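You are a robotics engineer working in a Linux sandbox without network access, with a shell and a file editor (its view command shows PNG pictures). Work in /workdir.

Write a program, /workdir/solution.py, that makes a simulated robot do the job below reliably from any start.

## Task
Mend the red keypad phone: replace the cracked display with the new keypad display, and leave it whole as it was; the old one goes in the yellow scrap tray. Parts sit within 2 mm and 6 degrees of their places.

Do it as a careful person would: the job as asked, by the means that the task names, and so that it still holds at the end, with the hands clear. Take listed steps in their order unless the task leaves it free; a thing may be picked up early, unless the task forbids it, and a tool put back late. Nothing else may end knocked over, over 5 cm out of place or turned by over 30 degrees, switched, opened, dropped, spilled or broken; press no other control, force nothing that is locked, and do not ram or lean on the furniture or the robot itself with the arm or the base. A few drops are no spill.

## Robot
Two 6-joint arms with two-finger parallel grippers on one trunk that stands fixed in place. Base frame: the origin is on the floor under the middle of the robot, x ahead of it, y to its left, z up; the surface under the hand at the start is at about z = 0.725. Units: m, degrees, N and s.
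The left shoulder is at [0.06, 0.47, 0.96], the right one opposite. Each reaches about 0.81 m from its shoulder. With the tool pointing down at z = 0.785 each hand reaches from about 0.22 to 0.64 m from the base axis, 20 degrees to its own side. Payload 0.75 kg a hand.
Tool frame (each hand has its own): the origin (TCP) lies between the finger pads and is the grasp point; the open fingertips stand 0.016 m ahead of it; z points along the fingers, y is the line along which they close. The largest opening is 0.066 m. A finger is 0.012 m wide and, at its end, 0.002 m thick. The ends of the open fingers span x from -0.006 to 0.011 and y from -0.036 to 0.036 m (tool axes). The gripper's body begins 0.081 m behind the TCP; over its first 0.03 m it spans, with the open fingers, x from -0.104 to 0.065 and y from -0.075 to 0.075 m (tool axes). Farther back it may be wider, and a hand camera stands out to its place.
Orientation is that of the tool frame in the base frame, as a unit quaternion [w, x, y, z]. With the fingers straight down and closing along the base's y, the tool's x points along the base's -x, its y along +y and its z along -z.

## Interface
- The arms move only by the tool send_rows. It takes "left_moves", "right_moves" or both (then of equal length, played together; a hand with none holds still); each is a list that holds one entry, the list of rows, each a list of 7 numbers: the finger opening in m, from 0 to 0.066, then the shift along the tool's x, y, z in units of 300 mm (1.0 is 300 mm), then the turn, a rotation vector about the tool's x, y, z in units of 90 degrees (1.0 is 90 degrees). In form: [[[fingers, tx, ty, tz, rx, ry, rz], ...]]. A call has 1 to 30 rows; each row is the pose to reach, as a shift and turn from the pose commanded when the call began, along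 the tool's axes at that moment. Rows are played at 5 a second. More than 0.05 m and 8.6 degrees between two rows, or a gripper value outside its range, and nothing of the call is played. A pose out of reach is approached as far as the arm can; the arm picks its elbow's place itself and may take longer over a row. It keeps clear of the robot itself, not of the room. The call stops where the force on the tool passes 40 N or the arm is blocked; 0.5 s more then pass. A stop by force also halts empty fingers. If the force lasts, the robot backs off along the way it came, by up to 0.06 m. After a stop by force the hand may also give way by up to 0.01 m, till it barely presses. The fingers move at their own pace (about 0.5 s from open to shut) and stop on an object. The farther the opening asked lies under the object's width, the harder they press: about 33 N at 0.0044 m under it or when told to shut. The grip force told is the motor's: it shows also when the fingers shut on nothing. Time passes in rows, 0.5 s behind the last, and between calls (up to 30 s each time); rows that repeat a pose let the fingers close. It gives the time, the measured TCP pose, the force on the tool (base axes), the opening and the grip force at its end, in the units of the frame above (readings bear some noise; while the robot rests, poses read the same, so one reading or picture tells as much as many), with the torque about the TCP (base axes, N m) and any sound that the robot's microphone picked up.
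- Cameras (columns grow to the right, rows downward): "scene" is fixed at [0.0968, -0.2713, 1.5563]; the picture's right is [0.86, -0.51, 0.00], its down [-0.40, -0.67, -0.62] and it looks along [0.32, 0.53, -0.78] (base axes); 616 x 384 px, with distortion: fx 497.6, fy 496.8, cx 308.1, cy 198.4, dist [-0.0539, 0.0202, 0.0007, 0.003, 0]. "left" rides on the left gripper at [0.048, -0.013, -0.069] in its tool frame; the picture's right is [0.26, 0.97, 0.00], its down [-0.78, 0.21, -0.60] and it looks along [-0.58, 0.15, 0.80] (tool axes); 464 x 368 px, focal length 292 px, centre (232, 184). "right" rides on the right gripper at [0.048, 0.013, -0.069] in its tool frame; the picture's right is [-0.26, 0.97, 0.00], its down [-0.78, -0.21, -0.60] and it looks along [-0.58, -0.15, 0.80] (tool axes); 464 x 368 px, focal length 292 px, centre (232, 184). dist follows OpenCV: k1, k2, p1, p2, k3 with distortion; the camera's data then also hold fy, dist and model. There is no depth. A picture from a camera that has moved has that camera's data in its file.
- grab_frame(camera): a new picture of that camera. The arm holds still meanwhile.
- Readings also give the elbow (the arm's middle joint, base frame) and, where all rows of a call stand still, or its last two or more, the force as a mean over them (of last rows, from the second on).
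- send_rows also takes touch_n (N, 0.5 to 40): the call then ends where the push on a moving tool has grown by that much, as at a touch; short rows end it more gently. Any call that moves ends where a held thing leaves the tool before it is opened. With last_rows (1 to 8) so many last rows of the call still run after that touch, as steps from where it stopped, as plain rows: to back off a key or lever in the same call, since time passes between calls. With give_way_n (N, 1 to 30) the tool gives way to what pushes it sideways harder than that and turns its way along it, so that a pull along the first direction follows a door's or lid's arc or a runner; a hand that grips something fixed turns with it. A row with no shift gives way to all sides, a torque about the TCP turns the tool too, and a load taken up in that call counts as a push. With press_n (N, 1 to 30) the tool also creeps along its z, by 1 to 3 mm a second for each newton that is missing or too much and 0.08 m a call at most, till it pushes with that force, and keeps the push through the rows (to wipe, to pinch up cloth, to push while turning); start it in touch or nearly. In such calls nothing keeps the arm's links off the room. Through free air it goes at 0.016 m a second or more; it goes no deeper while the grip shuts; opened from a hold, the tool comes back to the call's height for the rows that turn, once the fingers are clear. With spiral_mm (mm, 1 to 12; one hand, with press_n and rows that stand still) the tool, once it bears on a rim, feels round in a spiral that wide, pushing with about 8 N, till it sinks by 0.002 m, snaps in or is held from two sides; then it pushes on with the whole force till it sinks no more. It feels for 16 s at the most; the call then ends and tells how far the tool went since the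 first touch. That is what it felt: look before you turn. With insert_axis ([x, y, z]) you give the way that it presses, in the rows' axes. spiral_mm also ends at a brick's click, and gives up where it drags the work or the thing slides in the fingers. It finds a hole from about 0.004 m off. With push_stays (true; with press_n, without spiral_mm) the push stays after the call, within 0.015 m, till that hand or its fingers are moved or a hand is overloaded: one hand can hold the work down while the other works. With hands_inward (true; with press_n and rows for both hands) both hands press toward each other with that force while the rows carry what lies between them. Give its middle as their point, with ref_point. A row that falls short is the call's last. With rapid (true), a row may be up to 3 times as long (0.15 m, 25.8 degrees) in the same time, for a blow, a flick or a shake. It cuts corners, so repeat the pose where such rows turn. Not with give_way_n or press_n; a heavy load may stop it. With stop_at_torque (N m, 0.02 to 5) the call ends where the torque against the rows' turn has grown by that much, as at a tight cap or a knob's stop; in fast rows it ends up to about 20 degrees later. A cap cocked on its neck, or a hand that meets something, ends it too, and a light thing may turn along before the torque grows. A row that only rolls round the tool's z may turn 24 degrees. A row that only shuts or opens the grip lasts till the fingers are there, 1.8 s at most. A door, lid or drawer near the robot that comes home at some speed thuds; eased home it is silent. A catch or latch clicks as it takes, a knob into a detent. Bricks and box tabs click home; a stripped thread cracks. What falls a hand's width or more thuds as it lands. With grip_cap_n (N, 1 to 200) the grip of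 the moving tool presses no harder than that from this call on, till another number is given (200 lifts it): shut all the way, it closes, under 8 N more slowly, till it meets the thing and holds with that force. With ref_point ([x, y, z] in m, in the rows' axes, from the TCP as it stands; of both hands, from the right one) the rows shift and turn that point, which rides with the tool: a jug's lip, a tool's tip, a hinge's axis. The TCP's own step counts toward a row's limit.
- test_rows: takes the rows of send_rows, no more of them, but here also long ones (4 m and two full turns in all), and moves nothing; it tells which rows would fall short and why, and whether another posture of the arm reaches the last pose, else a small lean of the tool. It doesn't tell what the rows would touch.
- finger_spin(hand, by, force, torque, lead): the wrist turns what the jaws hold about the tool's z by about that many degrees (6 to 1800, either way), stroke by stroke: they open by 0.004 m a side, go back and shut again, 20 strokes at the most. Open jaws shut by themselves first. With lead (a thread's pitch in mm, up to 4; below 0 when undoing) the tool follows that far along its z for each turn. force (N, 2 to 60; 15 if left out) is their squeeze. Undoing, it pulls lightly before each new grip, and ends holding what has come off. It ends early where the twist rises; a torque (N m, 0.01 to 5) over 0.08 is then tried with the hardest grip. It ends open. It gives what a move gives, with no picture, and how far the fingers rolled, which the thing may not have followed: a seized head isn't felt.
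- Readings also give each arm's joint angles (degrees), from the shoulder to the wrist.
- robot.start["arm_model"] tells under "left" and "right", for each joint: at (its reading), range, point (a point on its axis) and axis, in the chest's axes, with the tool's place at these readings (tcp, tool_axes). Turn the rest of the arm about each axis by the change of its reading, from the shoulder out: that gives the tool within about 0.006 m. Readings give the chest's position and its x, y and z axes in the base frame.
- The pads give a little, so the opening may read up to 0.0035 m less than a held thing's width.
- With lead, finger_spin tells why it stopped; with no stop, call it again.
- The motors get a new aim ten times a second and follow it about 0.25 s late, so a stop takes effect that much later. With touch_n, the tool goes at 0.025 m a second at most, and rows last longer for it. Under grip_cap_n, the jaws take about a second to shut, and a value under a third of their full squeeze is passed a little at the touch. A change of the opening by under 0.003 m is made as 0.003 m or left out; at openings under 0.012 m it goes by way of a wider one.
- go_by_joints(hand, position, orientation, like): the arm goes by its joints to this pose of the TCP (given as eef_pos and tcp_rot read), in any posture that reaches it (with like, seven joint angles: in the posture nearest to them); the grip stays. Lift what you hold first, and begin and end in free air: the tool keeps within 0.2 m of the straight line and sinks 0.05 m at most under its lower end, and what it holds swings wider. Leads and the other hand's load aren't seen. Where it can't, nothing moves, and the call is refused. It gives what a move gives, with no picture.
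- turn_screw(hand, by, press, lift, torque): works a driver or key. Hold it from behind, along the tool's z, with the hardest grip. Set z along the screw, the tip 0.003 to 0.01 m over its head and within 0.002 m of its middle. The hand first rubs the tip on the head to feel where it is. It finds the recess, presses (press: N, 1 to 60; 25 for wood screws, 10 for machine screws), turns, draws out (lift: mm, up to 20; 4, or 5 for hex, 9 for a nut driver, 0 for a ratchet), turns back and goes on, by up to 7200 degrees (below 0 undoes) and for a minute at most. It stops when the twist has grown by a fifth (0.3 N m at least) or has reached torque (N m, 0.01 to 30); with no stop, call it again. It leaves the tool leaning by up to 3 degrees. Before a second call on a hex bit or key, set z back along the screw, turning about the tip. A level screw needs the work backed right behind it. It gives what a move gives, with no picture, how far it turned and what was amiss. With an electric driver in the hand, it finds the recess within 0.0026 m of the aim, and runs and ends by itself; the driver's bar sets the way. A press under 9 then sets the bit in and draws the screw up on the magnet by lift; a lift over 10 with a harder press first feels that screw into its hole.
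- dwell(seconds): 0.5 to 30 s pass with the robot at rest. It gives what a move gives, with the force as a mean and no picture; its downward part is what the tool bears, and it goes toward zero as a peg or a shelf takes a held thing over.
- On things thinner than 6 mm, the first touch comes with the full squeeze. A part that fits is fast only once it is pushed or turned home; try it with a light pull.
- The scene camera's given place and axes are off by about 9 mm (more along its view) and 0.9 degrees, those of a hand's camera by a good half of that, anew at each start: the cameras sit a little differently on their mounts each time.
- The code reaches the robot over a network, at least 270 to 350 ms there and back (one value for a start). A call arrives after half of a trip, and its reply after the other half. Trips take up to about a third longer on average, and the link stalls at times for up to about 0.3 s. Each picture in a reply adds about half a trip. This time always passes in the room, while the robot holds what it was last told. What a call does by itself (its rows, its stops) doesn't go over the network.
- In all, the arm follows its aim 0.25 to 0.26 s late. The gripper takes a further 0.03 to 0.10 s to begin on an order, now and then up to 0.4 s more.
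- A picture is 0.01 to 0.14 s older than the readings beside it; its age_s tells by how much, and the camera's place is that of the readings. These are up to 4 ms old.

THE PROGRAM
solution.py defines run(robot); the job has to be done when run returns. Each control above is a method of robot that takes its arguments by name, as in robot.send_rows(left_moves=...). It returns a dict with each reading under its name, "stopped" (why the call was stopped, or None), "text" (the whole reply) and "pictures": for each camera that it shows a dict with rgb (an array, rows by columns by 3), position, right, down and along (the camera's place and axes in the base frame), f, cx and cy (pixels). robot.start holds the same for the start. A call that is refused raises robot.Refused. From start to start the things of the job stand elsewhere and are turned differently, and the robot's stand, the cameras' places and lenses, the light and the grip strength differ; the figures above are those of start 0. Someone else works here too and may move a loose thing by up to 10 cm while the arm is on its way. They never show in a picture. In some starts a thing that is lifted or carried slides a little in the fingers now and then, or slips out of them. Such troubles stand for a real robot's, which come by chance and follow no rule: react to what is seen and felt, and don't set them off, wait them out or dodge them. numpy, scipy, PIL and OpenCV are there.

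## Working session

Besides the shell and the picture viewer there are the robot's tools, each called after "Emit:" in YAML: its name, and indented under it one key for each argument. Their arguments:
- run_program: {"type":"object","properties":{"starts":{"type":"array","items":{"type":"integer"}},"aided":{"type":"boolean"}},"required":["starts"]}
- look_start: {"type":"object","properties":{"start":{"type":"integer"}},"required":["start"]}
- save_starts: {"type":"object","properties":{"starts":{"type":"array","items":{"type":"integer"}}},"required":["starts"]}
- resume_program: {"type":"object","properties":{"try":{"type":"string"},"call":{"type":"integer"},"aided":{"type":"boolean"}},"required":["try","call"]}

Start 0 reads:
time_s: 0.0
left_eef_pos: [0.3917, 0.3592, 0.997]
left_tcp_rot: [-0.009, 0.002, 1.0, 0.004]
left_ft_force: [0.4, -0.6, -0.5]
left_moment: [-0.01, -0.04, -0.01]
left_opening: 0.0659
left_grip_force: 0.1
left_joint angles: [18.5, 0.1, 0.0, 102.0, 0.0, 79.0, 18.3]
left_elbow: [0.1172, 0.4511, 1.2599]
right_eef_pos: [0.3508, -0.013, 0.9788]
right_tcp_rot: [-0.007, -0.004, 1.0, -0.01]
right_ft_force: [-1.4, -1.2, 0.2]
right_moment: [0.03, -0.02, -0.03]
right_opening: 0.0659
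right_grip_force: 0.0
right_joint angles: [57.5, 43.5, 0.0, 38.5, 0.1, 99.5, 57.0]
right_elbow: [0.194, -0.259, 1.137]
chest position: [0.0001, -0.0001, 0.96]
chest axes: [[1.0, 0.0, 0.0], [0.0, 1.0, 0.0], [0.0, 0.0, 1.0]]
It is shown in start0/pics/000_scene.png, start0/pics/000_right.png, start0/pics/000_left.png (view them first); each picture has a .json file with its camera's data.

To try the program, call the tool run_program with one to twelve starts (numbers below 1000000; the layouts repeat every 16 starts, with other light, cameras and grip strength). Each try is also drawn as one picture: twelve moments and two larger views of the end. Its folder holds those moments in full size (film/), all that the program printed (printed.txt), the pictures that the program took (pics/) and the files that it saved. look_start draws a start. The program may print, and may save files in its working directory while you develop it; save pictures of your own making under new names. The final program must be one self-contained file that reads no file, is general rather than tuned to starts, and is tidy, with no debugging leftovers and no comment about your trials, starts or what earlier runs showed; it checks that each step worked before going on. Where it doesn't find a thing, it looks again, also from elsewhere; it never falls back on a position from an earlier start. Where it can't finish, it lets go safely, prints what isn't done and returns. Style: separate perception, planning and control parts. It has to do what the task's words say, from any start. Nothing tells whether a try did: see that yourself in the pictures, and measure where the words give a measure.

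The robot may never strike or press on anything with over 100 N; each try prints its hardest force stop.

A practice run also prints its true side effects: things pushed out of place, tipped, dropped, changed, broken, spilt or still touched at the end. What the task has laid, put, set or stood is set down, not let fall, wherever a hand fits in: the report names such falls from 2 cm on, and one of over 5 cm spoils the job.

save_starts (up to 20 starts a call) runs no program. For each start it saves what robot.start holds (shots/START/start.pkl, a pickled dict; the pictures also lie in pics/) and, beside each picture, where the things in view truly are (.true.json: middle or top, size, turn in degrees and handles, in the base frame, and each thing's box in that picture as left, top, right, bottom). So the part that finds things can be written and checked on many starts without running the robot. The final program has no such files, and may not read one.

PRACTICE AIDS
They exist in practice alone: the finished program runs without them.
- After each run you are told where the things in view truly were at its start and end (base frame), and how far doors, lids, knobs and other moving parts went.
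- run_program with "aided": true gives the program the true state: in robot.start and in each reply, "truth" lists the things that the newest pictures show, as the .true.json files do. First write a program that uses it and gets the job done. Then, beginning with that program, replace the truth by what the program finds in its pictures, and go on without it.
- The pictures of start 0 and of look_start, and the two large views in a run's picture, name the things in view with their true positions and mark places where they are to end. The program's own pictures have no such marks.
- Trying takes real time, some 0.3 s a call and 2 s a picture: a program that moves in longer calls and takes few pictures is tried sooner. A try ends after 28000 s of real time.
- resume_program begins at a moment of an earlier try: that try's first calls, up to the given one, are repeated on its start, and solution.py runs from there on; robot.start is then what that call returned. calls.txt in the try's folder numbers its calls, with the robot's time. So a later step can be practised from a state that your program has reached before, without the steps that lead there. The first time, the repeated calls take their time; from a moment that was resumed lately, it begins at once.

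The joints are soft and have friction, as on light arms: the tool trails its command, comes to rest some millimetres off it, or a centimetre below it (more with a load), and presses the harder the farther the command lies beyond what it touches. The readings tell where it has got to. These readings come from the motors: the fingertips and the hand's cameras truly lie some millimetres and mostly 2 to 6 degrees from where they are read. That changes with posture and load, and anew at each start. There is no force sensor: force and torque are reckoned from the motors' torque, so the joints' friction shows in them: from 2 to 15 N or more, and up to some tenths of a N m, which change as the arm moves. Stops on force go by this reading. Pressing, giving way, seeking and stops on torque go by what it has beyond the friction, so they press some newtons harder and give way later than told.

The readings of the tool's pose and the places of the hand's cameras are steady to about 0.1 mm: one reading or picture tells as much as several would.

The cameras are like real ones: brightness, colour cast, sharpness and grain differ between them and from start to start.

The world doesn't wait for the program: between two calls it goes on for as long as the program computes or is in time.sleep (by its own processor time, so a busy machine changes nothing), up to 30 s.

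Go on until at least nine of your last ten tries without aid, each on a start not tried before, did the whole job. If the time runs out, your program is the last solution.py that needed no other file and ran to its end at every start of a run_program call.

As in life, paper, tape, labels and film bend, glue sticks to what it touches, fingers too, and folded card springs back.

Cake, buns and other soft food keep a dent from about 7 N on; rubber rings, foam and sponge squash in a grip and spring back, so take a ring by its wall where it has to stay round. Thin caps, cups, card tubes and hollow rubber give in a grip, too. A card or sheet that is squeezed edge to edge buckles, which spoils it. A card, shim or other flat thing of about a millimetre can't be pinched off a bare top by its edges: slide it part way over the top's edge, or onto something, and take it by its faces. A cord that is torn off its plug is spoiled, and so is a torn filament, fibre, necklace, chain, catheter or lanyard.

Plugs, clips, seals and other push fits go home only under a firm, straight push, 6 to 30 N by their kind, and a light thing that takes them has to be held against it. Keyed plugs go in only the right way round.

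```bash
cd /workdir; ls -laR . | head -50; cat start0/pics/*.json; nproc; free -g; python3 -c "import cv2, scipy, numpy; print(cv2.__version__, scipy.__version__, numpy.__version__)"
```

```text
.:
total 16
drwxr-xr-x  4 agent agent 4096 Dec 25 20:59 .
drwxr-xr-x 22 root  root  4096 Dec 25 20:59 ..
drwxr-xr-x  2 agent agent 4096 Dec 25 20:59 pics
drwxr-xr-x  3 agent agent 4096 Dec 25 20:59 start0

./pics:
total 8
drwxr-xr-x 2 agent agent 4096 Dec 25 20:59 .
drwxr-xr-x 4 agent agent 4096 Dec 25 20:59 ..

./start0:
total 12
drwxr-xr-x 3 agent agent 4096 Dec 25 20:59 .
drwxr-xr-x 4 agent agent 4096 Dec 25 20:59 ..
drwxr-xr-x 2 agent agent 4096 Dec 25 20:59 pics

./start0/pics:
total 952
drwxr-xr-x 2 agent agent   4096 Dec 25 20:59 .
drwxr-xr-x 3 agent agent   4096 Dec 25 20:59 ..
-rw-r--r-- 1 agent agent    196 Jan  1  1970 000_left.json
-rw-r--r-- 1 agent agent 253839 Jan  1  1970 000_left.png
-rw-r--r-- 1 agent agent    198 Jan  1  1970 000_right.json
-rw-r--r-- 1 agent agent 279909 Jan  1  1970 000_right.png
-rw-r--r-- 1 agent agent    276 Jan  1  1970 000_scene.json
-rw-r--r-- 1 agent agent 416631 Jan  1  1970 000_scene.png
{"position": [0.3447, 0.3458, 1.0676], "right": [-0.2529, 0.9674, 0.0113], "down": [0.7874, 0.199, 0.5835], "along": [0.5622, 0.1564, -0.8121], "f": 291.6, "cx": 232.0, "cy": 184.0, "age_s": 0.02}{"position": [0.3044, 0.0003, 1.0484], "right": [0.2487, 0.9683, -0.024], "down": [0.7861, -0.1873, 0.5891], "along": [0.566, -0.1653, -0.8077], "f": 291.6, "cx": 232.0, "cy": 184.0, "age_s": 0.026}{"position": [0.0968, -0.2713, 1.5563], "right": [0.8588, -0.5123, 0.0], "down": [-0.4011, -0.6725, -0.6219], "along": [0.3186, 0.5341, -0.7831], "f": 497.6, "cx": 308.1, "cy": 198.4, "fy": 496.8, "dist": [-0.0539, 0.0202, 0.0007, 0.003, 0], "model": "radial", "age_s":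 0.063}2
               total        used        free      shared  buff/cache   available
Mem:               3           0           3           0           0           3
Swap:              0           0           0
4.12.0 1.16.1 2.3.5
```

View /workdir/start0/pics/000_scene.png

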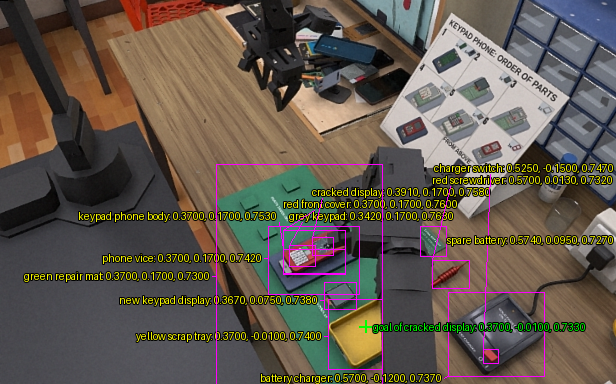

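View /workdir/start0/pics/000_right.png

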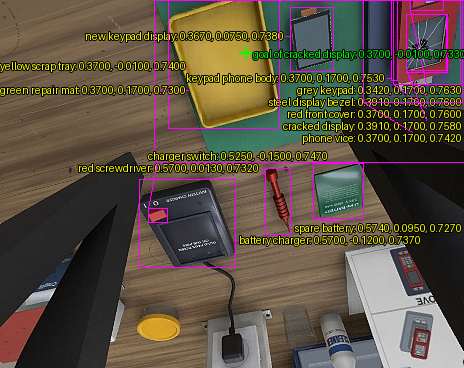

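View /workdir/start0/pics/000_left.png

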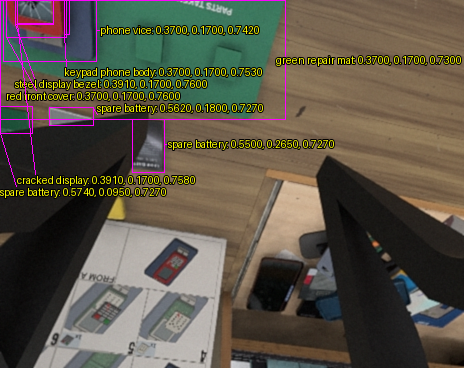

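Emit:
save_starts:
  starts: [0,1,2,3,4,5,6,7,8,9,10,11,12,13,14,15]

```text
shots/0: start.pkl, pics/000_scene.true.json, pics/000_right.true.json, pics/000_left.true.json
shots/1: start.pkl, pics/000_scene.true.json, pics/000_right.true.json, pics/000_left.true.json
shots/2: start.pkl, pics/000_scene.true.json, pics/000_right.true.json, pics/000_left.true.json
shots/3: start.pkl, pics/000_scene.true.json, pics/000_right.true.json, pics/000_left.true.json
shots/4: start.pkl, pics/000_scene.true.json, pics/000_right.true.json, pics/000_left.true.json
shots/5: start.pkl, pics/000_scene.true.json, pics/000_right.true.json, pics/000_left.true.json
shots/6: start.pkl, pics/000_scene.true.json, pics/000_right.true.json, pics/000_left.true.json
shots/7: start.pkl, pics/000_scene.true.json, pics/000_right.true.json, pics/000_left.true.json
shots/8: start.pkl, pics/000_scene.true.json, pics/000_right.true.json, pics/000_left.true.json
shots/9: start.pkl, pics/000_scene.true.json, pics/000_right.true.json, pics/000_left.true.json
shots/10: start.pkl, pics/000_scene.true.json, pics/000_right.true.json, pics/000_left.true.json
shots/11: start.pkl, pics/000_scene.true.json, pics/000_right.true.json, pics/000_left.true.json
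shots/12: start.pkl, pics/000_scene.true.json, pics/000_right.true.json, pics/000_left.true.json
shots/13: start.pkl, pics/000_scene.true.json, pics/000_right.true.json, pics/000_left.true.json
shots/14: start.pkl, pics/000_scene.true.json, pics/000_right.true.json, pics/000_left.true.json
shots/15: start.pkl, pics/000_scene.true.json, pics/000_right.true.json, pics/000_left.true.json
```

```bash
cd /workdir; ls shots/0 shots/0/pics; cat shots/0/pics/000_scene.true.json; echo; python3 -c "
import pickle
d=pickle.load(open('shots/0/start.pkl','rb'))
for k,v in d.items():
    if k=='pictures':
        for c,p in v.items():
            print(c,{a:(b if a!='rgb' else b.shape) for a,b in p.items()})
    else: print(k,v)
"
```

```text
shots/0:
pics
start.pkl

shots/0/pics:
000_left.json
000_left.png
000_left.true.json
000_right.json
000_right.png
000_right.true.json
000_scene.json
000_scene.png
000_scene.true.json
{"time_s": 0.0, "things": [{"name": "new keypad display", "centre": [0.367, 0.075, 0.738], "size": [0.036, 0.051, 0.005], "yaw": -90.0, "tilt": 0, "foot_top_z": [0.736, 0.741], "box": [324, 282, 356, 309]}, {"name": "grey keypad", "centre": [0.342, 0.17, 0.763], "size": [0.038, 0.046, 0.005], "yaw": -90.0, "tilt": 0, "foot_top_z": [0.76, 0.765], "box": [289, 245, 315, 266]}, {"name": "keypad phone body", "centre": [0.37, 0.17, 0.753], "size": [0.048, 0.112, 0.008], "yaw": -90.0, "tilt": 0, "foot_top_z": [0.749, 0.757], "box": [283, 249, 345, 274]}, {"name": "steel display bezel", "centre": [0.391, 0.17, 0.76], "size": [0.042, 0.057, 0.004], "yaw": -90.0, "tilt": 0, "foot_top_z": [0.758, 0.761]}, {"name": "red front cover", "centre": [0.37, 0.17, 0.76], "size": [0.048, 0.112, 0.008], "yaw": -90.0, "tilt": 0, "foot_top_z": [0.756, 0.764], "box": [283, 230, 345, 273]},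 {"name": "cracked display", "centre": [0.391, 0.17, 0.758], "size": [0.036, 0.051, 0.005], "yaw": -90.0, "tilt": 0, "foot_top_z": [0.755, 0.76], "box": [312, 237, 333, 255]}, {"name": "scrap", "top": [0.37, -0.01, 0.733], "size": [0.079, 0.104], "yaw": -90.0}, {"name": "yellow scrap tray", "centre": [0.37, -0.01, 0.74], "size": [0.085, 0.11, 0.022], "yaw": -90.0, "tilt": 0, "foot_top_z": [0.729, 0.751], "box": [328, 299, 382, 369]}, {"name": "phone vice", "centre": [0.37, 0.17, 0.742], "size": [0.084, 0.16, 0.026], "yaw": -90.0, "tilt": 0, "foot_top_z": [0.729, 0.755], "box": [268, 226, 359, 294]}, {"name": "green repair mat", "centre": [0.37, 0.17, 0.73], "size": [0.46, 0.22, 0.011], "yaw": -90.0, "tilt": 0, "foot_top_z": [0.725, 0.736], "box": [216, 164, 382, 391]}, {"name": "spare battery", "centre": [0.55, 0.265, 0.727], "size": [0.062, 0.078, 0.004], "yaw": -84.0, "tilt": 0, "foot_top_z": [0.725, 0.729]}, {"name": "red screwdriver", "centre": [0.57, 0.013, 0.732], "size": [0.016, 0.119, 0.016], "yaw": -86.0, "tilt": 22, "foot_top_z": [0.722, 0.742], "box": [432, 260, 469, 288]}, {"name": "charger switch", "centre": [0.525, -0.15, 0.747], "handles": [[0.525, -0.149, 0.751]], "moves": "turns", "axis": [1.0, 0.0, 0.0], "pivot": [0.525, -0.15, 0.745], "now": -12.0, "shut_open": [-12.0, 12.0], "box": [483, 349, 498, 363]}, {"name": "battery charger", "centre": [0.57, -0.12, 0.737], "size": [0.098, 0.133, 0.024], "yaw": -90.0, "tilt": 0, "foot_top_z": [0.725, 0.748], "box": [448, 292, 544, 376]}, {"name": "spare battery", "centre": [0.574, 0.095, 0.727], "size": [0.062, 0.078, 0.004], "yaw": -88.0, "tilt": 0, "foot_top_z": [0.725, 0.729], "box": [420, 226, 446, 256]}, {"name": "spare battery", "centre": [0.562, 0.18, 0.727], "size": [0.062, 0.078, 0.004], "yaw": -93.0, "tilt":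 0, "foot_top_z": [0.725, 0.729]}]}
stopped None
text time_s: 0.0
left_eef_pos: [0.3917, 0.3592, 0.997]
left_tcp_rot: [-0.009, 0.002, 1.0, 0.004]
left_ft_force: [0.4, -0.6, -0.5]
left_moment: [-0.01, -0.04, -0.01]
left_opening: 0.0659
left_grip_force: 0.1
left_joint angles: [18.5, 0.1, 0.0, 102.0, 0.0, 79.0, 18.3]
left_elbow: [0.1172, 0.4511, 1.2599]
right_eef_pos: [0.3508, -0.013, 0.9788]
right_tcp_rot: [-0.007, -0.004, 1.0, -0.01]
right_ft_force: [-1.4, -1.2, 0.2]
right_moment: [0.03, -0.02, -0.03]
right_opening: 0.0659
right_grip_force: 0.0
right_joint angles: [57.5, 43.5, 0.0, 38.5, 0.1, 99.5, 57.0]
right_elbow: [0.194, -0.259, 1.137]
chest position: [0.0001, -0.0001, 0.96]
chest axes: [[1.0, 0.0, 0.0], [0.0, 1.0, 0.0], [0.0, 0.0, 1.0]]
time_s 0.0
left_eef_pos [0.3917, 0.3592, 0.997]
left_tcp_rot [-0.009, 0.002, 1.0, 0.004]
left_ft_force [0.4, -0.6, -0.5]
left_moment [-0.01, -0.04, -0.01]
left_opening 0.0659
left_grip_force 0.1
left_joint angles [18.5, 0.1, 0.0, 102.0, 0.0, 79.0, 18.3]
left_elbow [0.1172, 0.4511, 1.2599]
right_eef_pos [0.3508, -0.013, 0.9788]
right_tcp_rot [-0.007, -0.004, 1.0, -0.01]
right_ft_force [-1.4, -1.2, 0.2]
right_moment [0.03, -0.02, -0.03]
right_opening 0.0659
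right_grip_force 0.0
right_joint angles [57.5, 43.5, 0.0, 38.5, 0.1, 99.5, 57.0]
right_elbow [0.194, -0.259, 1.137]
chest position [0.0001, -0.0001, 0.96]
chest axes [[1.0, 0.0, 0.0], [0.0, 1.0, 0.0], [0.0, 0.0, 1.0]]
scene {'position': array([ 0.0968, -0.2713,  1.5563]), 'right': array([ 0.8588, -0.5123,  0.    ]), 'down': array([-0.4011, -0.6725, -0.6219]), 'along': array([ 0.3186,  0.5341, -0.7831]), 'f': 497.6, 'cx': 308.1, 'cy': 198.4, 'fy': 496.8, 'dist': array([-0.0539,  0.0202,  0.0007,  0.003 ,  0.    ]), 'model': 'radial', 'age_s': 0.063, 'rgb': (384, 616, 3)}
right {'position': array([3.0440e-01, 3.0000e-04, 1.0484e+00]), 'right': array([ 0.2487,  0.9683, -0.024 ]), 'down': array([ 0.7861, -0.1873,  0.5891]), 'along': array([ 0.566 , -0.1653, -0.8077]), 'f': 291.6, 'cx': 232.0, 'cy': 184.0, 'age_s': 0.026, 'rgb': (368, 464, 3)}
left {'position': array([0.3447, 0.3458, 1.0676]), 'right': array([-0.2529,  0.9674,  0.0113]), 'down': array([0.7874, 0.199 , 0.5835]), 'along': array([ 0.5622,  0.1564, -0.8121]), 'f': 291.6, 'cx': 232.0, 'cy': 184.0, 'age_s': 0.02, 'rgb': (368, 464, 3)}
arm_model {'left': {'at': [18.49, 0.11, 0.0, 102.03, -0.02, 79.0, 18.29], 'range': [[-175.0, 175.0], [-104.0, 70.0], [0.0, 0.0], [2.0, 178.0], [-175.0, 175.0], [-105.0, 126.0], [-175.0, 175.0]], 'point': [[0.06, 0.47, -0.048], [0.06, 0.47, 0.0], [0.06, 0.47, 0.0], [0.117, 0.4509, 0.2999], [0.3025, 0.3889, 0.2578], [0.3952, 0.3579, 0.2368], [0.3932, 0.3586, 0.132]], 'axis': [[0.0, 0.0, -1.0], [0.3171, 0.9484, 0.0], [0.0, 0.0, 0.0], [0.3171, 0.9484, 0.0], [-0.9272, 0.31, 0.2104], [0.3171, 0.9484, 0.0003], [0.0188, -0.0066, 0.9998]], 'slides': [False, False, False, False, False, False, False], 'tcp': [0.3915, 0.3593, 0.0371], 'tool_axes': [[-0.9998, 0.0026, 0.018], [0.0027, 1.0, 0.0066],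 [-0.018, 0.0066, -0.9998]]}, 'right': {'at': [57.51, 43.48, 0.0, 38.52, 0.08, 99.48, 57.04], 'range': [[-175.0, 175.0], [-104.0, 70.0], [0.0, 0.0], [2.0, 178.0], [-175.0, 175.0], [-105.0, 126.0], [-175.0, 175.0]], 'point': [[0.06, -0.47, -0.0481], [0.06, -0.47, 0.0], [0.06, -0.47, 0.0], [0.1941, -0.2594, 0.1767], [0.3005, -0.0924, 0.2046], [0.3537, -0.0089, 0.2185], [0.3521, -0.0111, 0.1138]], 'axis': [[0.0, 0.0, 1.0], [-0.8435, 0.5372, 0.0], [0.0, 0.0, 0.0], [-0.8435, 0.5372, 0.0], [0.5319, 0.8353, 0.1393], [-0.8436, 0.537, 0.0014], [-0.015, -0.0209, -0.9997]], 'slides': [False, False, False, False, False, False, False], 'tcp': [0.3508, -0.013, 0.0188], 'tool_axes': [[-0.9999, -0.0075, 0.0144], [-0.0078, 0.9998, -0.0208], [-0.0142, -0.0209, -0.9997]]}}
```

```bash
cd /workdir; mkdir -p tmp; python3 -c "
import cv2, numpy as np
for n,rng in enumerate([range(0,6),range(6,12),range(12,16)]):
    ims=[cv2.imread(f'shots/{i}/pics/000_scene.png') for i in rng]
    for i,im in zip(rng,ims): cv2.putText(im,str(i),(5,25),0,0.9,(0,255,255),2)
    while len(ims)%2: ims.append(ims[0]*0)
    cv2.imwrite(f'tmp/m{n}.png',np.vstack([np.hstack(ims[i:i+2]) for i in range(0,len(ims),2)]))
"
```

```text
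(no output)
```

View /workdir/tmp/m0.png

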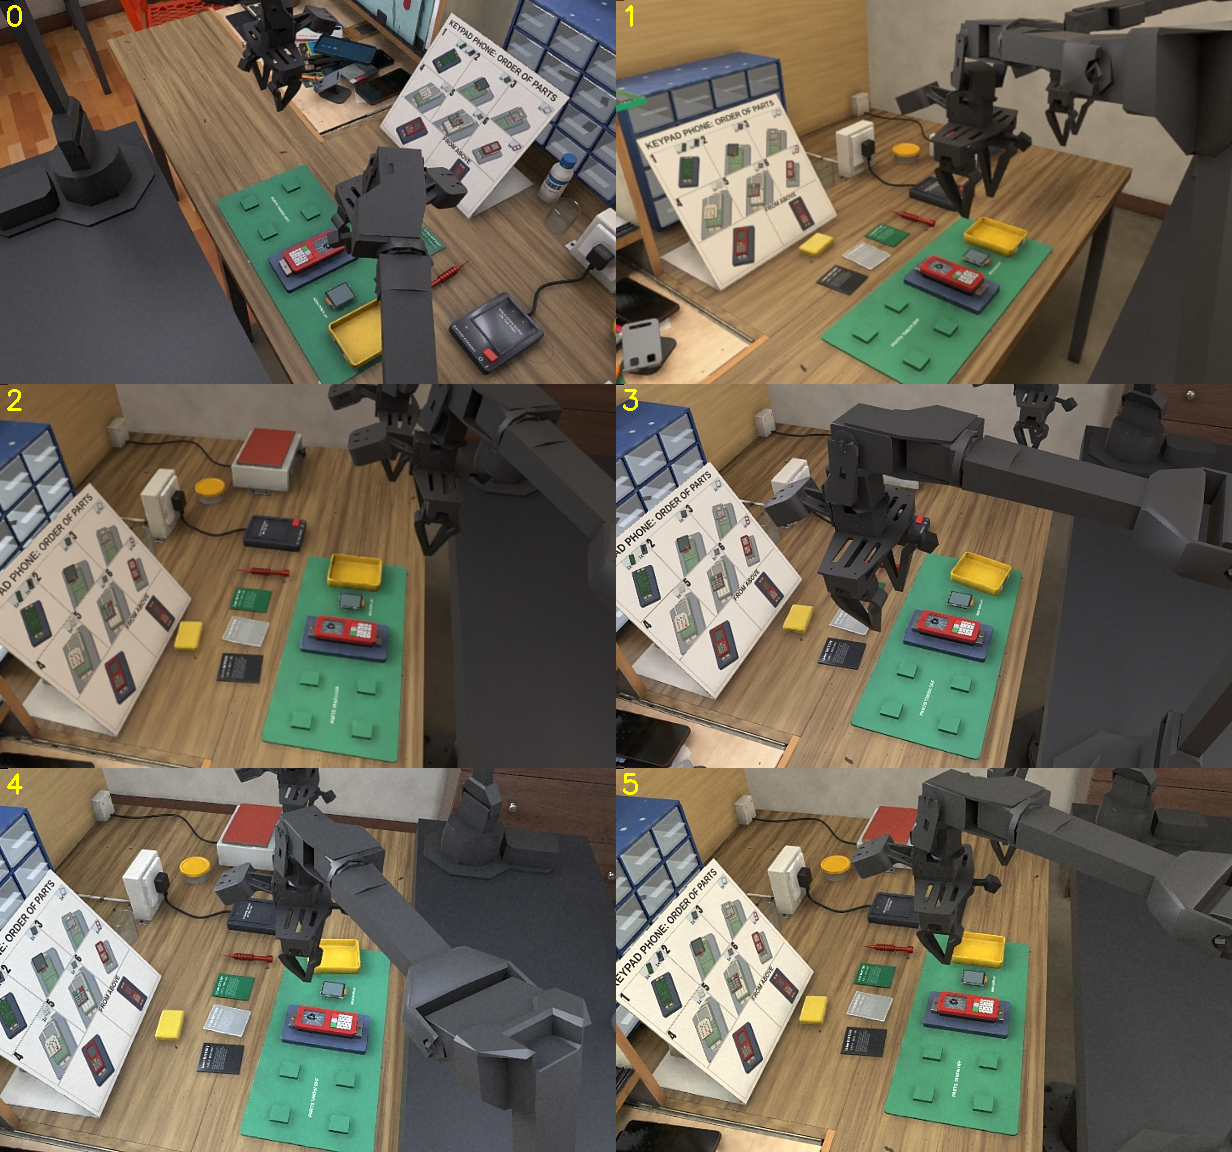

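View /workdir/tmp/m1.png

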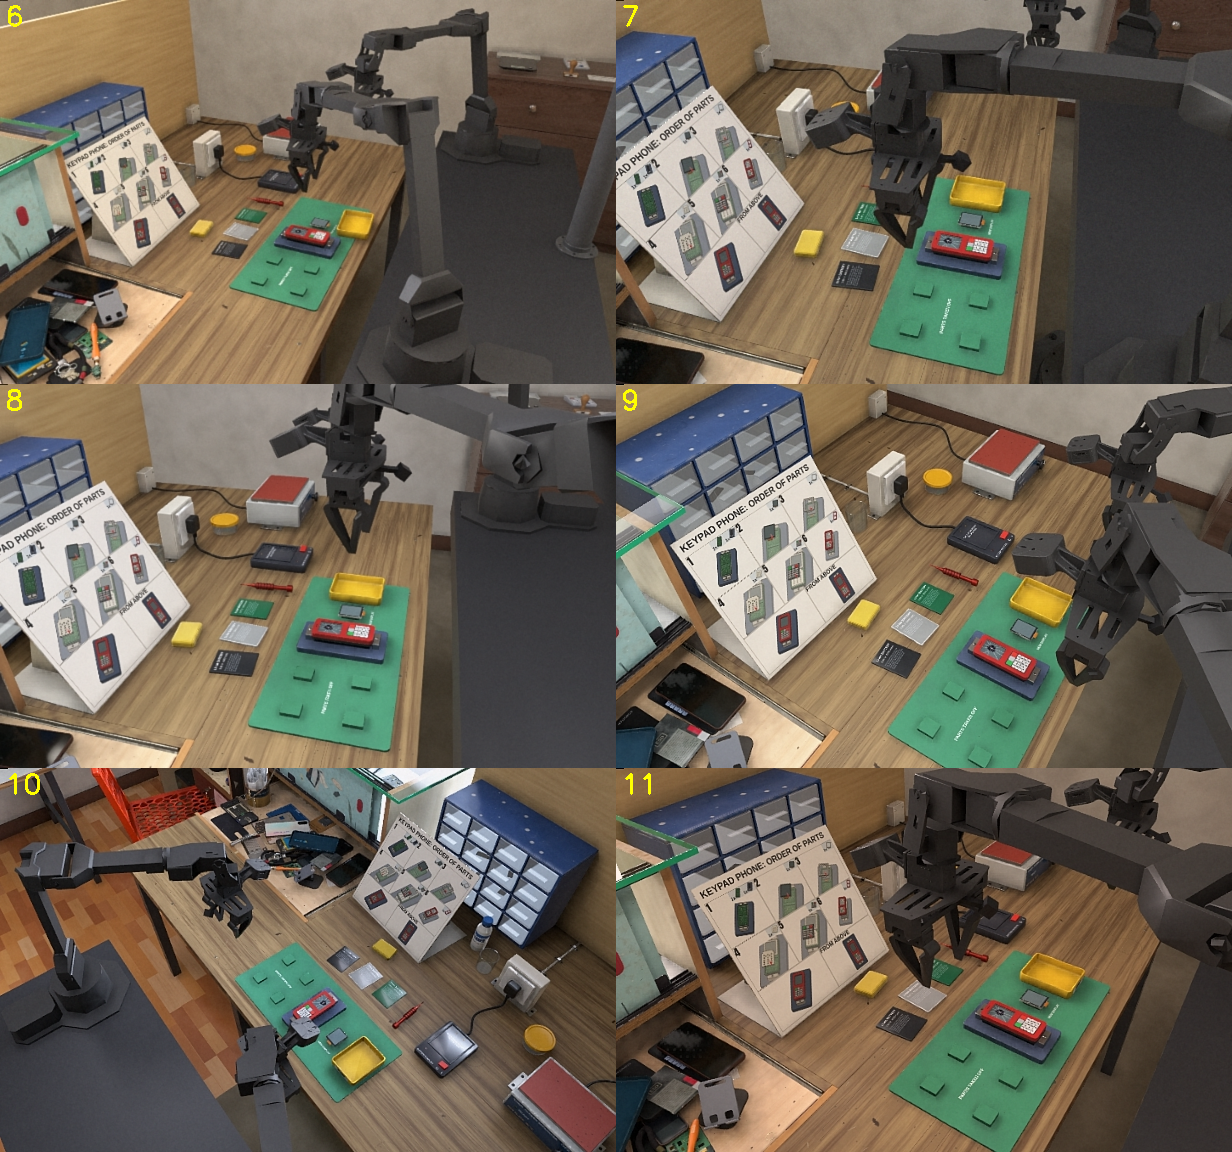

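View /workdir/tmp/m2.png

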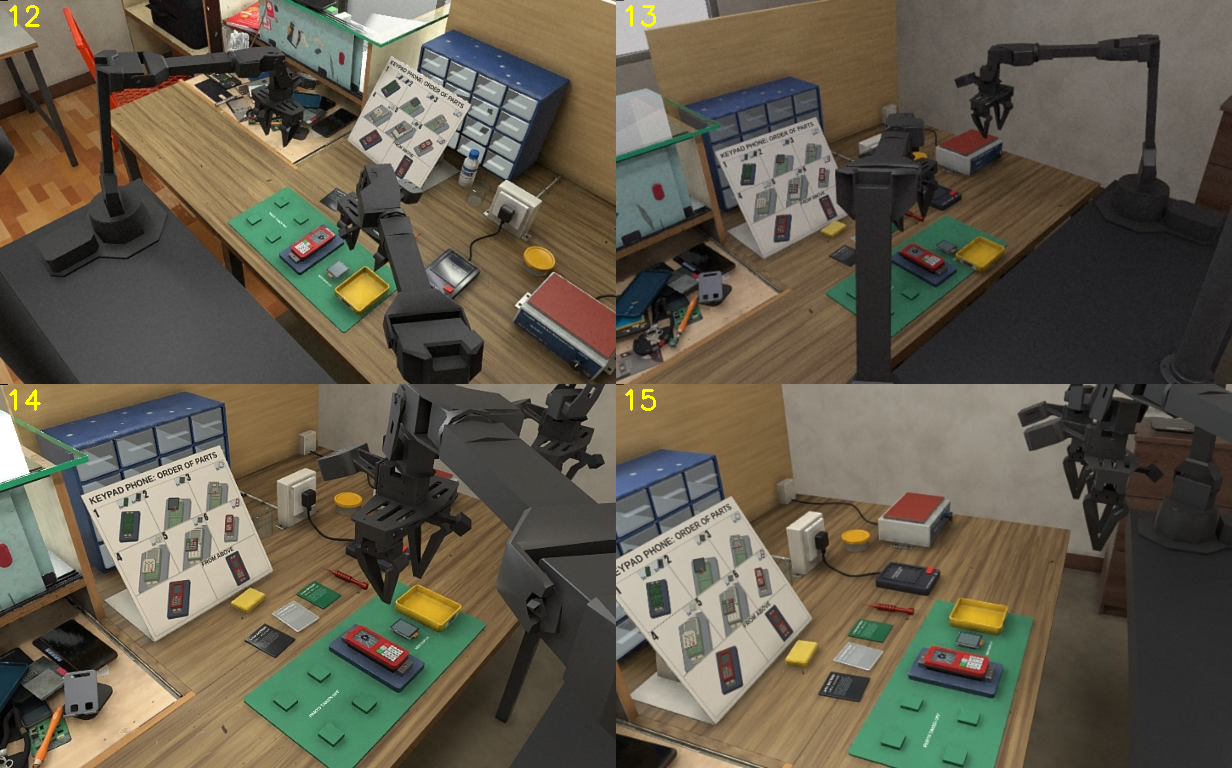

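```bash
cd /workdir; cat > tmp/tab.py <<'E'
import json,pickle,glob
names=set()
for i in range(16):
    T={}
    for f in glob.glob(f'shots/{i}/pics/*.true.json'):
        for t in json.load(open(f))['things']:
            T[t['name']]=t; names.add(t['name'])
    d=pickle.load(open(f'shots/{i}/start.pkl','rb'))
    print(i,'L',d['left_eef_pos'],'R',d['right_eef_pos'],'sh',d['arm_model']['left']['point'][1],d['arm_model']['right']['point'][1],d['chest position'], [ (c,p['rgb'].shape,p['f']) for c,p in d['pictures'].items()] if 'pictures' in d else [(c,d[c]['rgb'].shape,d[c]['f']) for c in ('scene','left','right')])
    for n in ['green repair mat','phone vice','red front cover','new keypad display','yellow scrap tray']:
        t=T.get(n)
        if t: print('    ',n,t['centre'],t['yaw'],t['size'])
print(names)
E
python3 tmp/tab.py
```

```text
0 L [0.3917, 0.3592, 0.997] R [0.3508, -0.013, 0.9788] sh [0.06, 0.47, 0.0] [0.06, -0.47, 0.0] [0.0001, -0.0001, 0.96] [('scene', (384, 616, 3), 497.6), ('right', (368, 464, 3), 291.6), ('left', (368, 464, 3), 291.6)]
     green repair mat [0.37, 0.17, 0.73] -90.0 [0.46, 0.22, 0.011]
     phone vice [0.37, 0.17, 0.742] -90.0 [0.084, 0.16, 0.026]
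     red front cover [0.37, 0.17, 0.76] -90.0 [0.048, 0.112, 0.008]
     new keypad display [0.367, 0.075, 0.738] -90.0 [0.036, 0.051, 0.005]
     yellow scrap tray [0.37, -0.01, 0.74] -90.0 [0.085, 0.11, 0.022]
1 L [0.3727, 0.1888, 1.0003] R [0.3751, -0.1825, 0.9679] sh [0.06, 0.47, 0.0] [0.06, -0.47, 0.0] [-0.0002, -0.0001, 0.9599] [('scene', (384, 616, 3), 497.6), ('right', (368, 464, 3), 291.6), ('left', (368, 464, 3), 291.6)]
     green repair mat [0.47, 0.07, 0.73] -90.0 [0.46, 0.22, 0.011]
     phone vice [0.47, 0.07, 0.742] -90.0 [0.084, 0.16, 0.026]
     red front cover [0.47, 0.07, 0.76] -90.0 [0.048, 0.112, 0.008]
     new keypad display [0.467, -0.025, 0.738] -90.0 [0.036, 0.051, 0.005]
     yellow scrap tray [0.47, -0.11, 0.74] -90.0 [0.085, 0.11, 0.022]
2 L [0.2734, 0.0953, 1.0631] R [0.3238, -0.1405, 1.0272] sh [0.06, 0.47, 0.0] [0.06, -0.47, 0.0] [0.0001, -0.0001, 0.9601] [('scene', (384, 616, 3), 497.6), ('right', (368, 464, 3), 291.6), ('left', (368, 464, 3), 291.6)]
     green repair mat [0.37, 0.02, 0.73] -90.0 [0.46, 0.22, 0.011]
     phone vice [0.37, 0.02, 0.742] -90.0 [0.084, 0.16, 0.026]
     red front cover [0.37, 0.02, 0.76] -90.0 [0.048, 0.112, 0.008]
     new keypad display [0.367, -0.075, 0.738] -90.0 [0.036, 0.051, 0.005]
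     yellow scrap tray [0.37, -0.16, 0.74] -90.0 [0.085, 0.11, 0.022]
3 L [0.3944, 0.4142, 1.0636] R [0.2869, -0.025, 1.0488] sh [0.06, 0.47, 0.0] [0.06, -0.47, 0.0] [-0.0001, -0.0, 0.96] [('scene', (384, 616, 3), 497.6), ('right', (368, 464, 3), 291.6), ('left', (368, 464, 3), 291.6)]
     green repair mat [0.37, 0.17, 0.73] -90.0 [0.46, 0.22, 0.011]
     phone vice [0.37, 0.17, 0.742] -90.0 [0.084, 0.16, 0.026]
     red front cover [0.37, 0.17, 0.76] -90.0 [0.048, 0.112, 0.008]
     new keypad display [0.367, 0.075, 0.738] -90.0 [0.036, 0.051, 0.005]
     yellow scrap tray [0.345, -0.014, 0.74] -102.0 [0.085, 0.11, 0.022]
4 L [0.3413, 0.089, 1.0058] R [0.4157, -0.2324, 1.0012] sh [0.06, 0.47, 0.0] [0.06, -0.47, 0.0] [-0.0, 0.0002, 0.9599] [('scene', (384, 616, 3), 497.6), ('right', (368, 464, 3), 291.6), ('left', (368, 464, 3), 291.6)]
     green repair mat [0.32, 0.02, 0.73] -90.0 [0.46, 0.22, 0.011]
     phone vice [0.32, 0.02, 0.742] -90.0 [0.084, 0.16, 0.026]
     red front cover [0.32, 0.02, 0.76] -90.0 [0.048, 0.112, 0.008]
     new keypad display [0.317, -0.075, 0.738] -90.0 [0.036, 0.051, 0.005]
     yellow scrap tray [0.332, -0.166, 0.74] -81.0 [0.085, 0.11, 0.022]
5 L [0.3972, 0.2466, 1.0371] R [0.3401, -0.0917, 0.9768] sh [0.06, 0.47, 0.0] [0.06, -0.47, 0.0] [0.0, 0.0001, 0.9601] [('scene', (384, 616, 3), 497.6), ('right', (368, 464, 3), 291.6), ('left', (368, 464, 3), 291.6)]
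     green repair mat [0.37, 0.12, 0.73] -90.0 [0.46, 0.22, 0.011]
     phone vice [0.37, 0.12, 0.742] -90.0 [0.084, 0.16, 0.026]
     red front cover [0.37, 0.12, 0.76] -90.0 [0.048, 0.112, 0.008]
     new keypad display [0.368, 0.025, 0.738] -90.0 [0.036, 0.051, 0.005]
     yellow scrap tray [0.37, -0.06, 0.74] -90.0 [0.085, 0.11, 0.022]
6 L [0.3836, 0.1629, 0.9755] R [0.3299, -0.1247, 1.0231] sh [0.06, 0.47, 0.0] [0.06, -0.47, 0.0] [0.0002, -0.0002, 0.9601] [('scene', (384, 616, 3), 497.6), ('right', (368, 464, 3), 291.6), ('left', (368, 464, 3), 291.6)]
     green repair mat [0.42, 0.07, 0.73] -90.0 [0.46, 0.22, 0.011]
     phone vice [0.42, 0.07, 0.742] -90.0 [0.084, 0.16, 0.026]
     red front cover [0.42, 0.07, 0.76] -90.0 [0.048, 0.112, 0.008]
     new keypad display [0.417, -0.025, 0.738] -90.0 [0.036, 0.051, 0.005]
     yellow scrap tray [0.325, -0.052, 0.74] 5.0 [0.085, 0.11, 0.022]
7 L [0.3992, 0.4011, 1.0265] R [0.2851, -0.0408, 1.057] sh [0.06, 0.47, 0.0] [0.06, -0.47, 0.0] [-0.0, -0.0001, 0.9598] [('scene', (384, 616, 3), 497.6), ('right', (368, 464, 3), 291.6), ('left', (368, 464, 3), 291.6)]
     green repair mat [0.37, 0.17, 0.73] -90.0 [0.46, 0.22, 0.011]
     phone vice [0.37, 0.17, 0.742] -90.0 [0.084, 0.16, 0.026]
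     red front cover [0.37, 0.17, 0.76] -90.0 [0.048, 0.112, 0.008]
     new keypad display [0.367, 0.075, 0.738] -90.0 [0.036, 0.051, 0.005]
     yellow scrap tray [0.37, -0.01, 0.74] -90.0 [0.085, 0.11, 0.022]
8 L [0.3384, 0.1001, 1.028] R [0.3992, -0.2459, 0.9711] sh [0.06, 0.47, 0.0] [0.06, -0.47, 0.0] [0.0001, 0.0001, 0.9599] [('scene', (384, 616, 3), 497.6), ('right', (368, 464, 3), 291.6), ('left', (368, 464, 3), 291.6)]
     green repair mat [0.37, -0.03, 0.73] -90.0 [0.46, 0.22, 0.011]
     phone vice [0.37, -0.03, 0.742] -90.0 [0.084, 0.16, 0.026]
     red front cover [0.37, -0.03, 0.76] -90.0 [0.048, 0.112, 0.008]
     new keypad display [0.367, -0.125, 0.738] -90.0 [0.036, 0.051, 0.005]
     yellow scrap tray [0.37, -0.21, 0.74] -90.0 [0.085, 0.11, 0.022]
9 L [0.3348, 0.1136, 1.0442] R [0.3879, -0.2317, 0.987] sh [0.06, 0.47, 0.0] [0.06, -0.47, 0.0] [-0.0, 0.0001, 0.96] [('scene', (384, 616, 3), 497.6), ('right', (368, 464, 3), 291.6), ('left', (368, 464, 3), 291.6)]
     green repair mat [0.47, -0.03, 0.73] -90.0 [0.46, 0.22, 0.011]
     phone vice [0.47, -0.03, 0.742] -90.0 [0.084, 0.16, 0.026]
     red front cover [0.47, -0.03, 0.76] -90.0 [0.048, 0.112, 0.008]
     new keypad display [0.467, -0.125, 0.738] -90.0 [0.036, 0.051, 0.005]
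     yellow scrap tray [0.47, -0.21, 0.74] -90.0 [0.085, 0.11, 0.022]
10 L [0.4066, 0.2916, 1.0211] R [0.2808, -0.0634, 0.9399] sh [0.06, 0.47, 0.0] [0.06, -0.47, 0.0] [0.0, 0.0001, 0.96] [('scene', (384, 616, 3), 497.6), ('right', (368, 464, 3), 291.6), ('left', (368, 464, 3), 291.6)]
     green repair mat [0.52, 0.12, 0.73] -90.0 [0.46, 0.22, 0.011]
     phone vice [0.52, 0.12, 0.742] -90.0 [0.084, 0.16, 0.026]
     red front cover [0.52, 0.12, 0.76] -90.0 [0.048, 0.112, 0.008]
     new keypad display [0.518, 0.025, 0.738] -90.0 [0.036, 0.051, 0.005]
     yellow scrap tray [0.52, -0.06, 0.74] -90.0 [0.085, 0.11, 0.022]
11 L [0.4345, 0.3384, 1.0307] R [0.3439, -0.0721, 0.9987] sh [0.06, 0.47, 0.0] [0.06, -0.47, 0.0] [0.0, -0.0002, 0.96] [('scene', (384, 616, 3), 497.6), ('right', (368, 464, 3), 291.6), ('left', (368, 464, 3), 291.6)]
     green repair mat [0.42, 0.12, 0.73] -90.0 [0.46, 0.22, 0.011]
     phone vice [0.42, 0.12, 0.742] -90.0 [0.084, 0.16, 0.026]
     red front cover [0.42, 0.12, 0.76] -90.0 [0.048, 0.112, 0.008]
     new keypad display [0.417, 0.025, 0.738] -90.0 [0.036, 0.051, 0.005]
     yellow scrap tray [0.42, -0.06, 0.74] -90.0 [0.085, 0.11, 0.022]
12 L [0.446, 0.3318, 1.0014] R [0.3462, -0.0621, 0.9929] sh [0.06, 0.47, 0.0] [0.06, -0.47, 0.0] [0.0001, 0.0001, 0.96] [('scene', (384, 616, 3), 497.6), ('right', (368, 464, 3), 291.6), ('left', (368, 464, 3), 291.6)]
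     green repair mat [0.42, 0.17, 0.73] -90.0 [0.46, 0.22, 0.011]
     phone vice [0.42, 0.17, 0.742] -90.0 [0.084, 0.16, 0.026]
     red front cover [0.42, 0.17, 0.76] -90.0 [0.048, 0.112, 0.008]
     new keypad display [0.417, 0.075, 0.738] -90.0 [0.036, 0.051, 0.005]
     yellow scrap tray [0.42, -0.01, 0.74] -90.0 [0.085, 0.11, 0.022]
13 L [0.339, 0.0996, 0.9779] R [0.4365, -0.3297, 1.008] sh [0.06, 0.47, 0.0] [0.06, -0.47, 0.0] [-0.0, -0.0001, 0.9601] [('scene', (384, 616, 3), 497.6), ('right', (368, 464, 3), 291.6), ('left', (368, 464, 3), 291.6)]
     green repair mat [0.42, -0.03, 0.73] -90.0 [0.46, 0.22, 0.011]
     phone vice [0.42, -0.03, 0.742] -90.0 [0.084, 0.16, 0.026]
     red front cover [0.42, -0.03, 0.76] -90.0 [0.048, 0.112, 0.008]
     new keypad display [0.417, -0.125, 0.738] -90.0 [0.036, 0.051, 0.005]
     yellow scrap tray [0.331, -0.156, 0.74] -179.0 [0.085, 0.11, 0.022]
14 L [0.3548, 0.2209, 1.051] R [0.3201, -0.1485, 1.0301] sh [0.06, 0.47, 0.0] [0.06, -0.47, 0.0] [0.0001, 0.0, 0.9601] [('scene', (384, 616, 3), 497.6), ('right', (368, 464, 3), 291.6), ('left', (368, 464, 3), 291.6)]
     green repair mat [0.47, 0.07, 0.73] -90.0 [0.46, 0.22, 0.011]
     phone vice [0.47, 0.07, 0.742] -90.0 [0.084, 0.16, 0.026]
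     red front cover [0.47, 0.07, 0.76] -90.0 [0.048, 0.112, 0.008]
     new keypad display [0.467, -0.025, 0.738] -90.0 [0.036, 0.051, 0.005]
     yellow scrap tray [0.47, -0.11, 0.74] -90.0 [0.085, 0.11, 0.022]
15 L [0.271, 0.1031, 1.0661] R [0.3219, -0.1453, 1.0398] sh [0.06, 0.47, 0.0] [0.06, -0.47, 0.0] [0.0001, -0.0, 0.9601] [('scene', (384, 616, 3), 497.6), ('right', (368, 464, 3), 291.6), ('left', (368, 464, 3), 291.6)]
     green repair mat [0.47, 0.07, 0.73] -90.0 [0.46, 0.22, 0.011]
     phone vice [0.47, 0.07, 0.742] -90.0 [0.084, 0.16, 0.026]
     red front cover [0.47, 0.07, 0.76] -90.0 [0.048, 0.112, 0.008]
     new keypad display [0.467, -0.025, 0.738] -90.0 [0.036, 0.051, 0.005]
     yellow scrap tray [0.47, -0.11, 0.74] -90.0 [0.085, 0.11, 0.022]
{'steel display bezel', 'cracked display', 'yellow scrap tray', 'battery charger', 'yellow cleaning sponge', 'scrap', 'phone vice', 'stand rest', 'red screwdriver', 'spare battery', 'red front cover', 'green repair mat', 'grey keypad', 'new keypad display', 'battery charger cord', 'keypad phone body', 'charger switch'}
```

Emit:
look_start:
  start: 1

```text
time_s: 0.0
left_eef_pos: [0.3727, 0.1888, 1.0003]
left_tcp_rot: [-0.008, 0.002, 1.0, 0.008]
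left_ft_force: [0.3, 0.4, 0.4]
left_moment: [-0.04, 0.01, -0.02]
left_opening: 0.0659
left_grip_force: 0.2
left_joint angles: [42.0, 13.4, 0.0, 83.9, 0.0, 84.0, 41.7]
left_elbow: [0.1551, 0.385, 1.238]
right_eef_pos: [0.3751, -0.1825, 0.9679]
right_tcp_rot: [-0.008, -0.002, 1.0, -0.008]
right_ft_force: [0.9, -0.3, 0.9]
right_moment: [0.02, 0.0, -0.01]
right_opening: 0.0659
right_grip_force: 0.0
right_joint angles: [42.4, 15.7, 0.0, 86.9, 0.0, 78.7, 42.2]
right_elbow: [0.162, -0.3771, 1.2329]
chest position: [-0.0002, -0.0001, 0.9599]
chest axes: [[1.0, -0.0002, 0.0], [0.0002, 1.0, 0.0], [0.0, 0.0, 1.0]]
pictures: runs/002_start1/pics/000_scene.png, runs/002_start1/pics/000_right.png, runs/002_start1/pics/000_left.png
```

View /workdir/runs/002_start1/pics/000_scene.png

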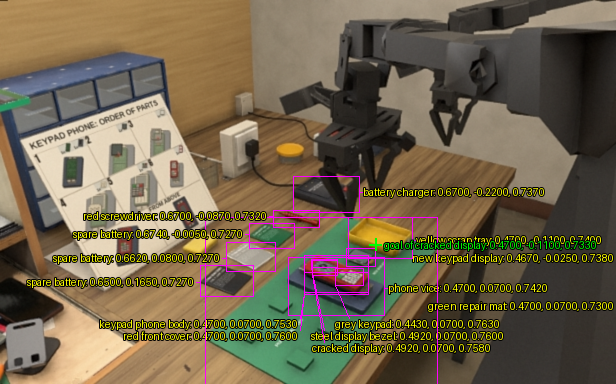

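```bash
cd /workdir; python3 -c "
import cv2, numpy as np
ims=[]
for i in [1,5,9,10,11,14]:
  for c in ['left','right']:
    im=cv2.imread(f'shots/{i}/pics/000_{c}.png'); cv2.putText(im,str(i)+c,(5,25),0,0.7,(0,255,255),2); ims.append(im)
cv2.imwrite('tmp/m0.png',np.vstack([np.hstack(ims[i:i+4]) for i in range(0,len(ims),4)]))
im=cv2.imread('shots/14/pics/000_scene.png')[50:270,60:290]
cv2.imwrite('tmp/m1.png',cv2.resize(im,None,fx=5,fy=5,interpolation=cv2.INTER_CUBIC))
"
```

```text
(no output)
```

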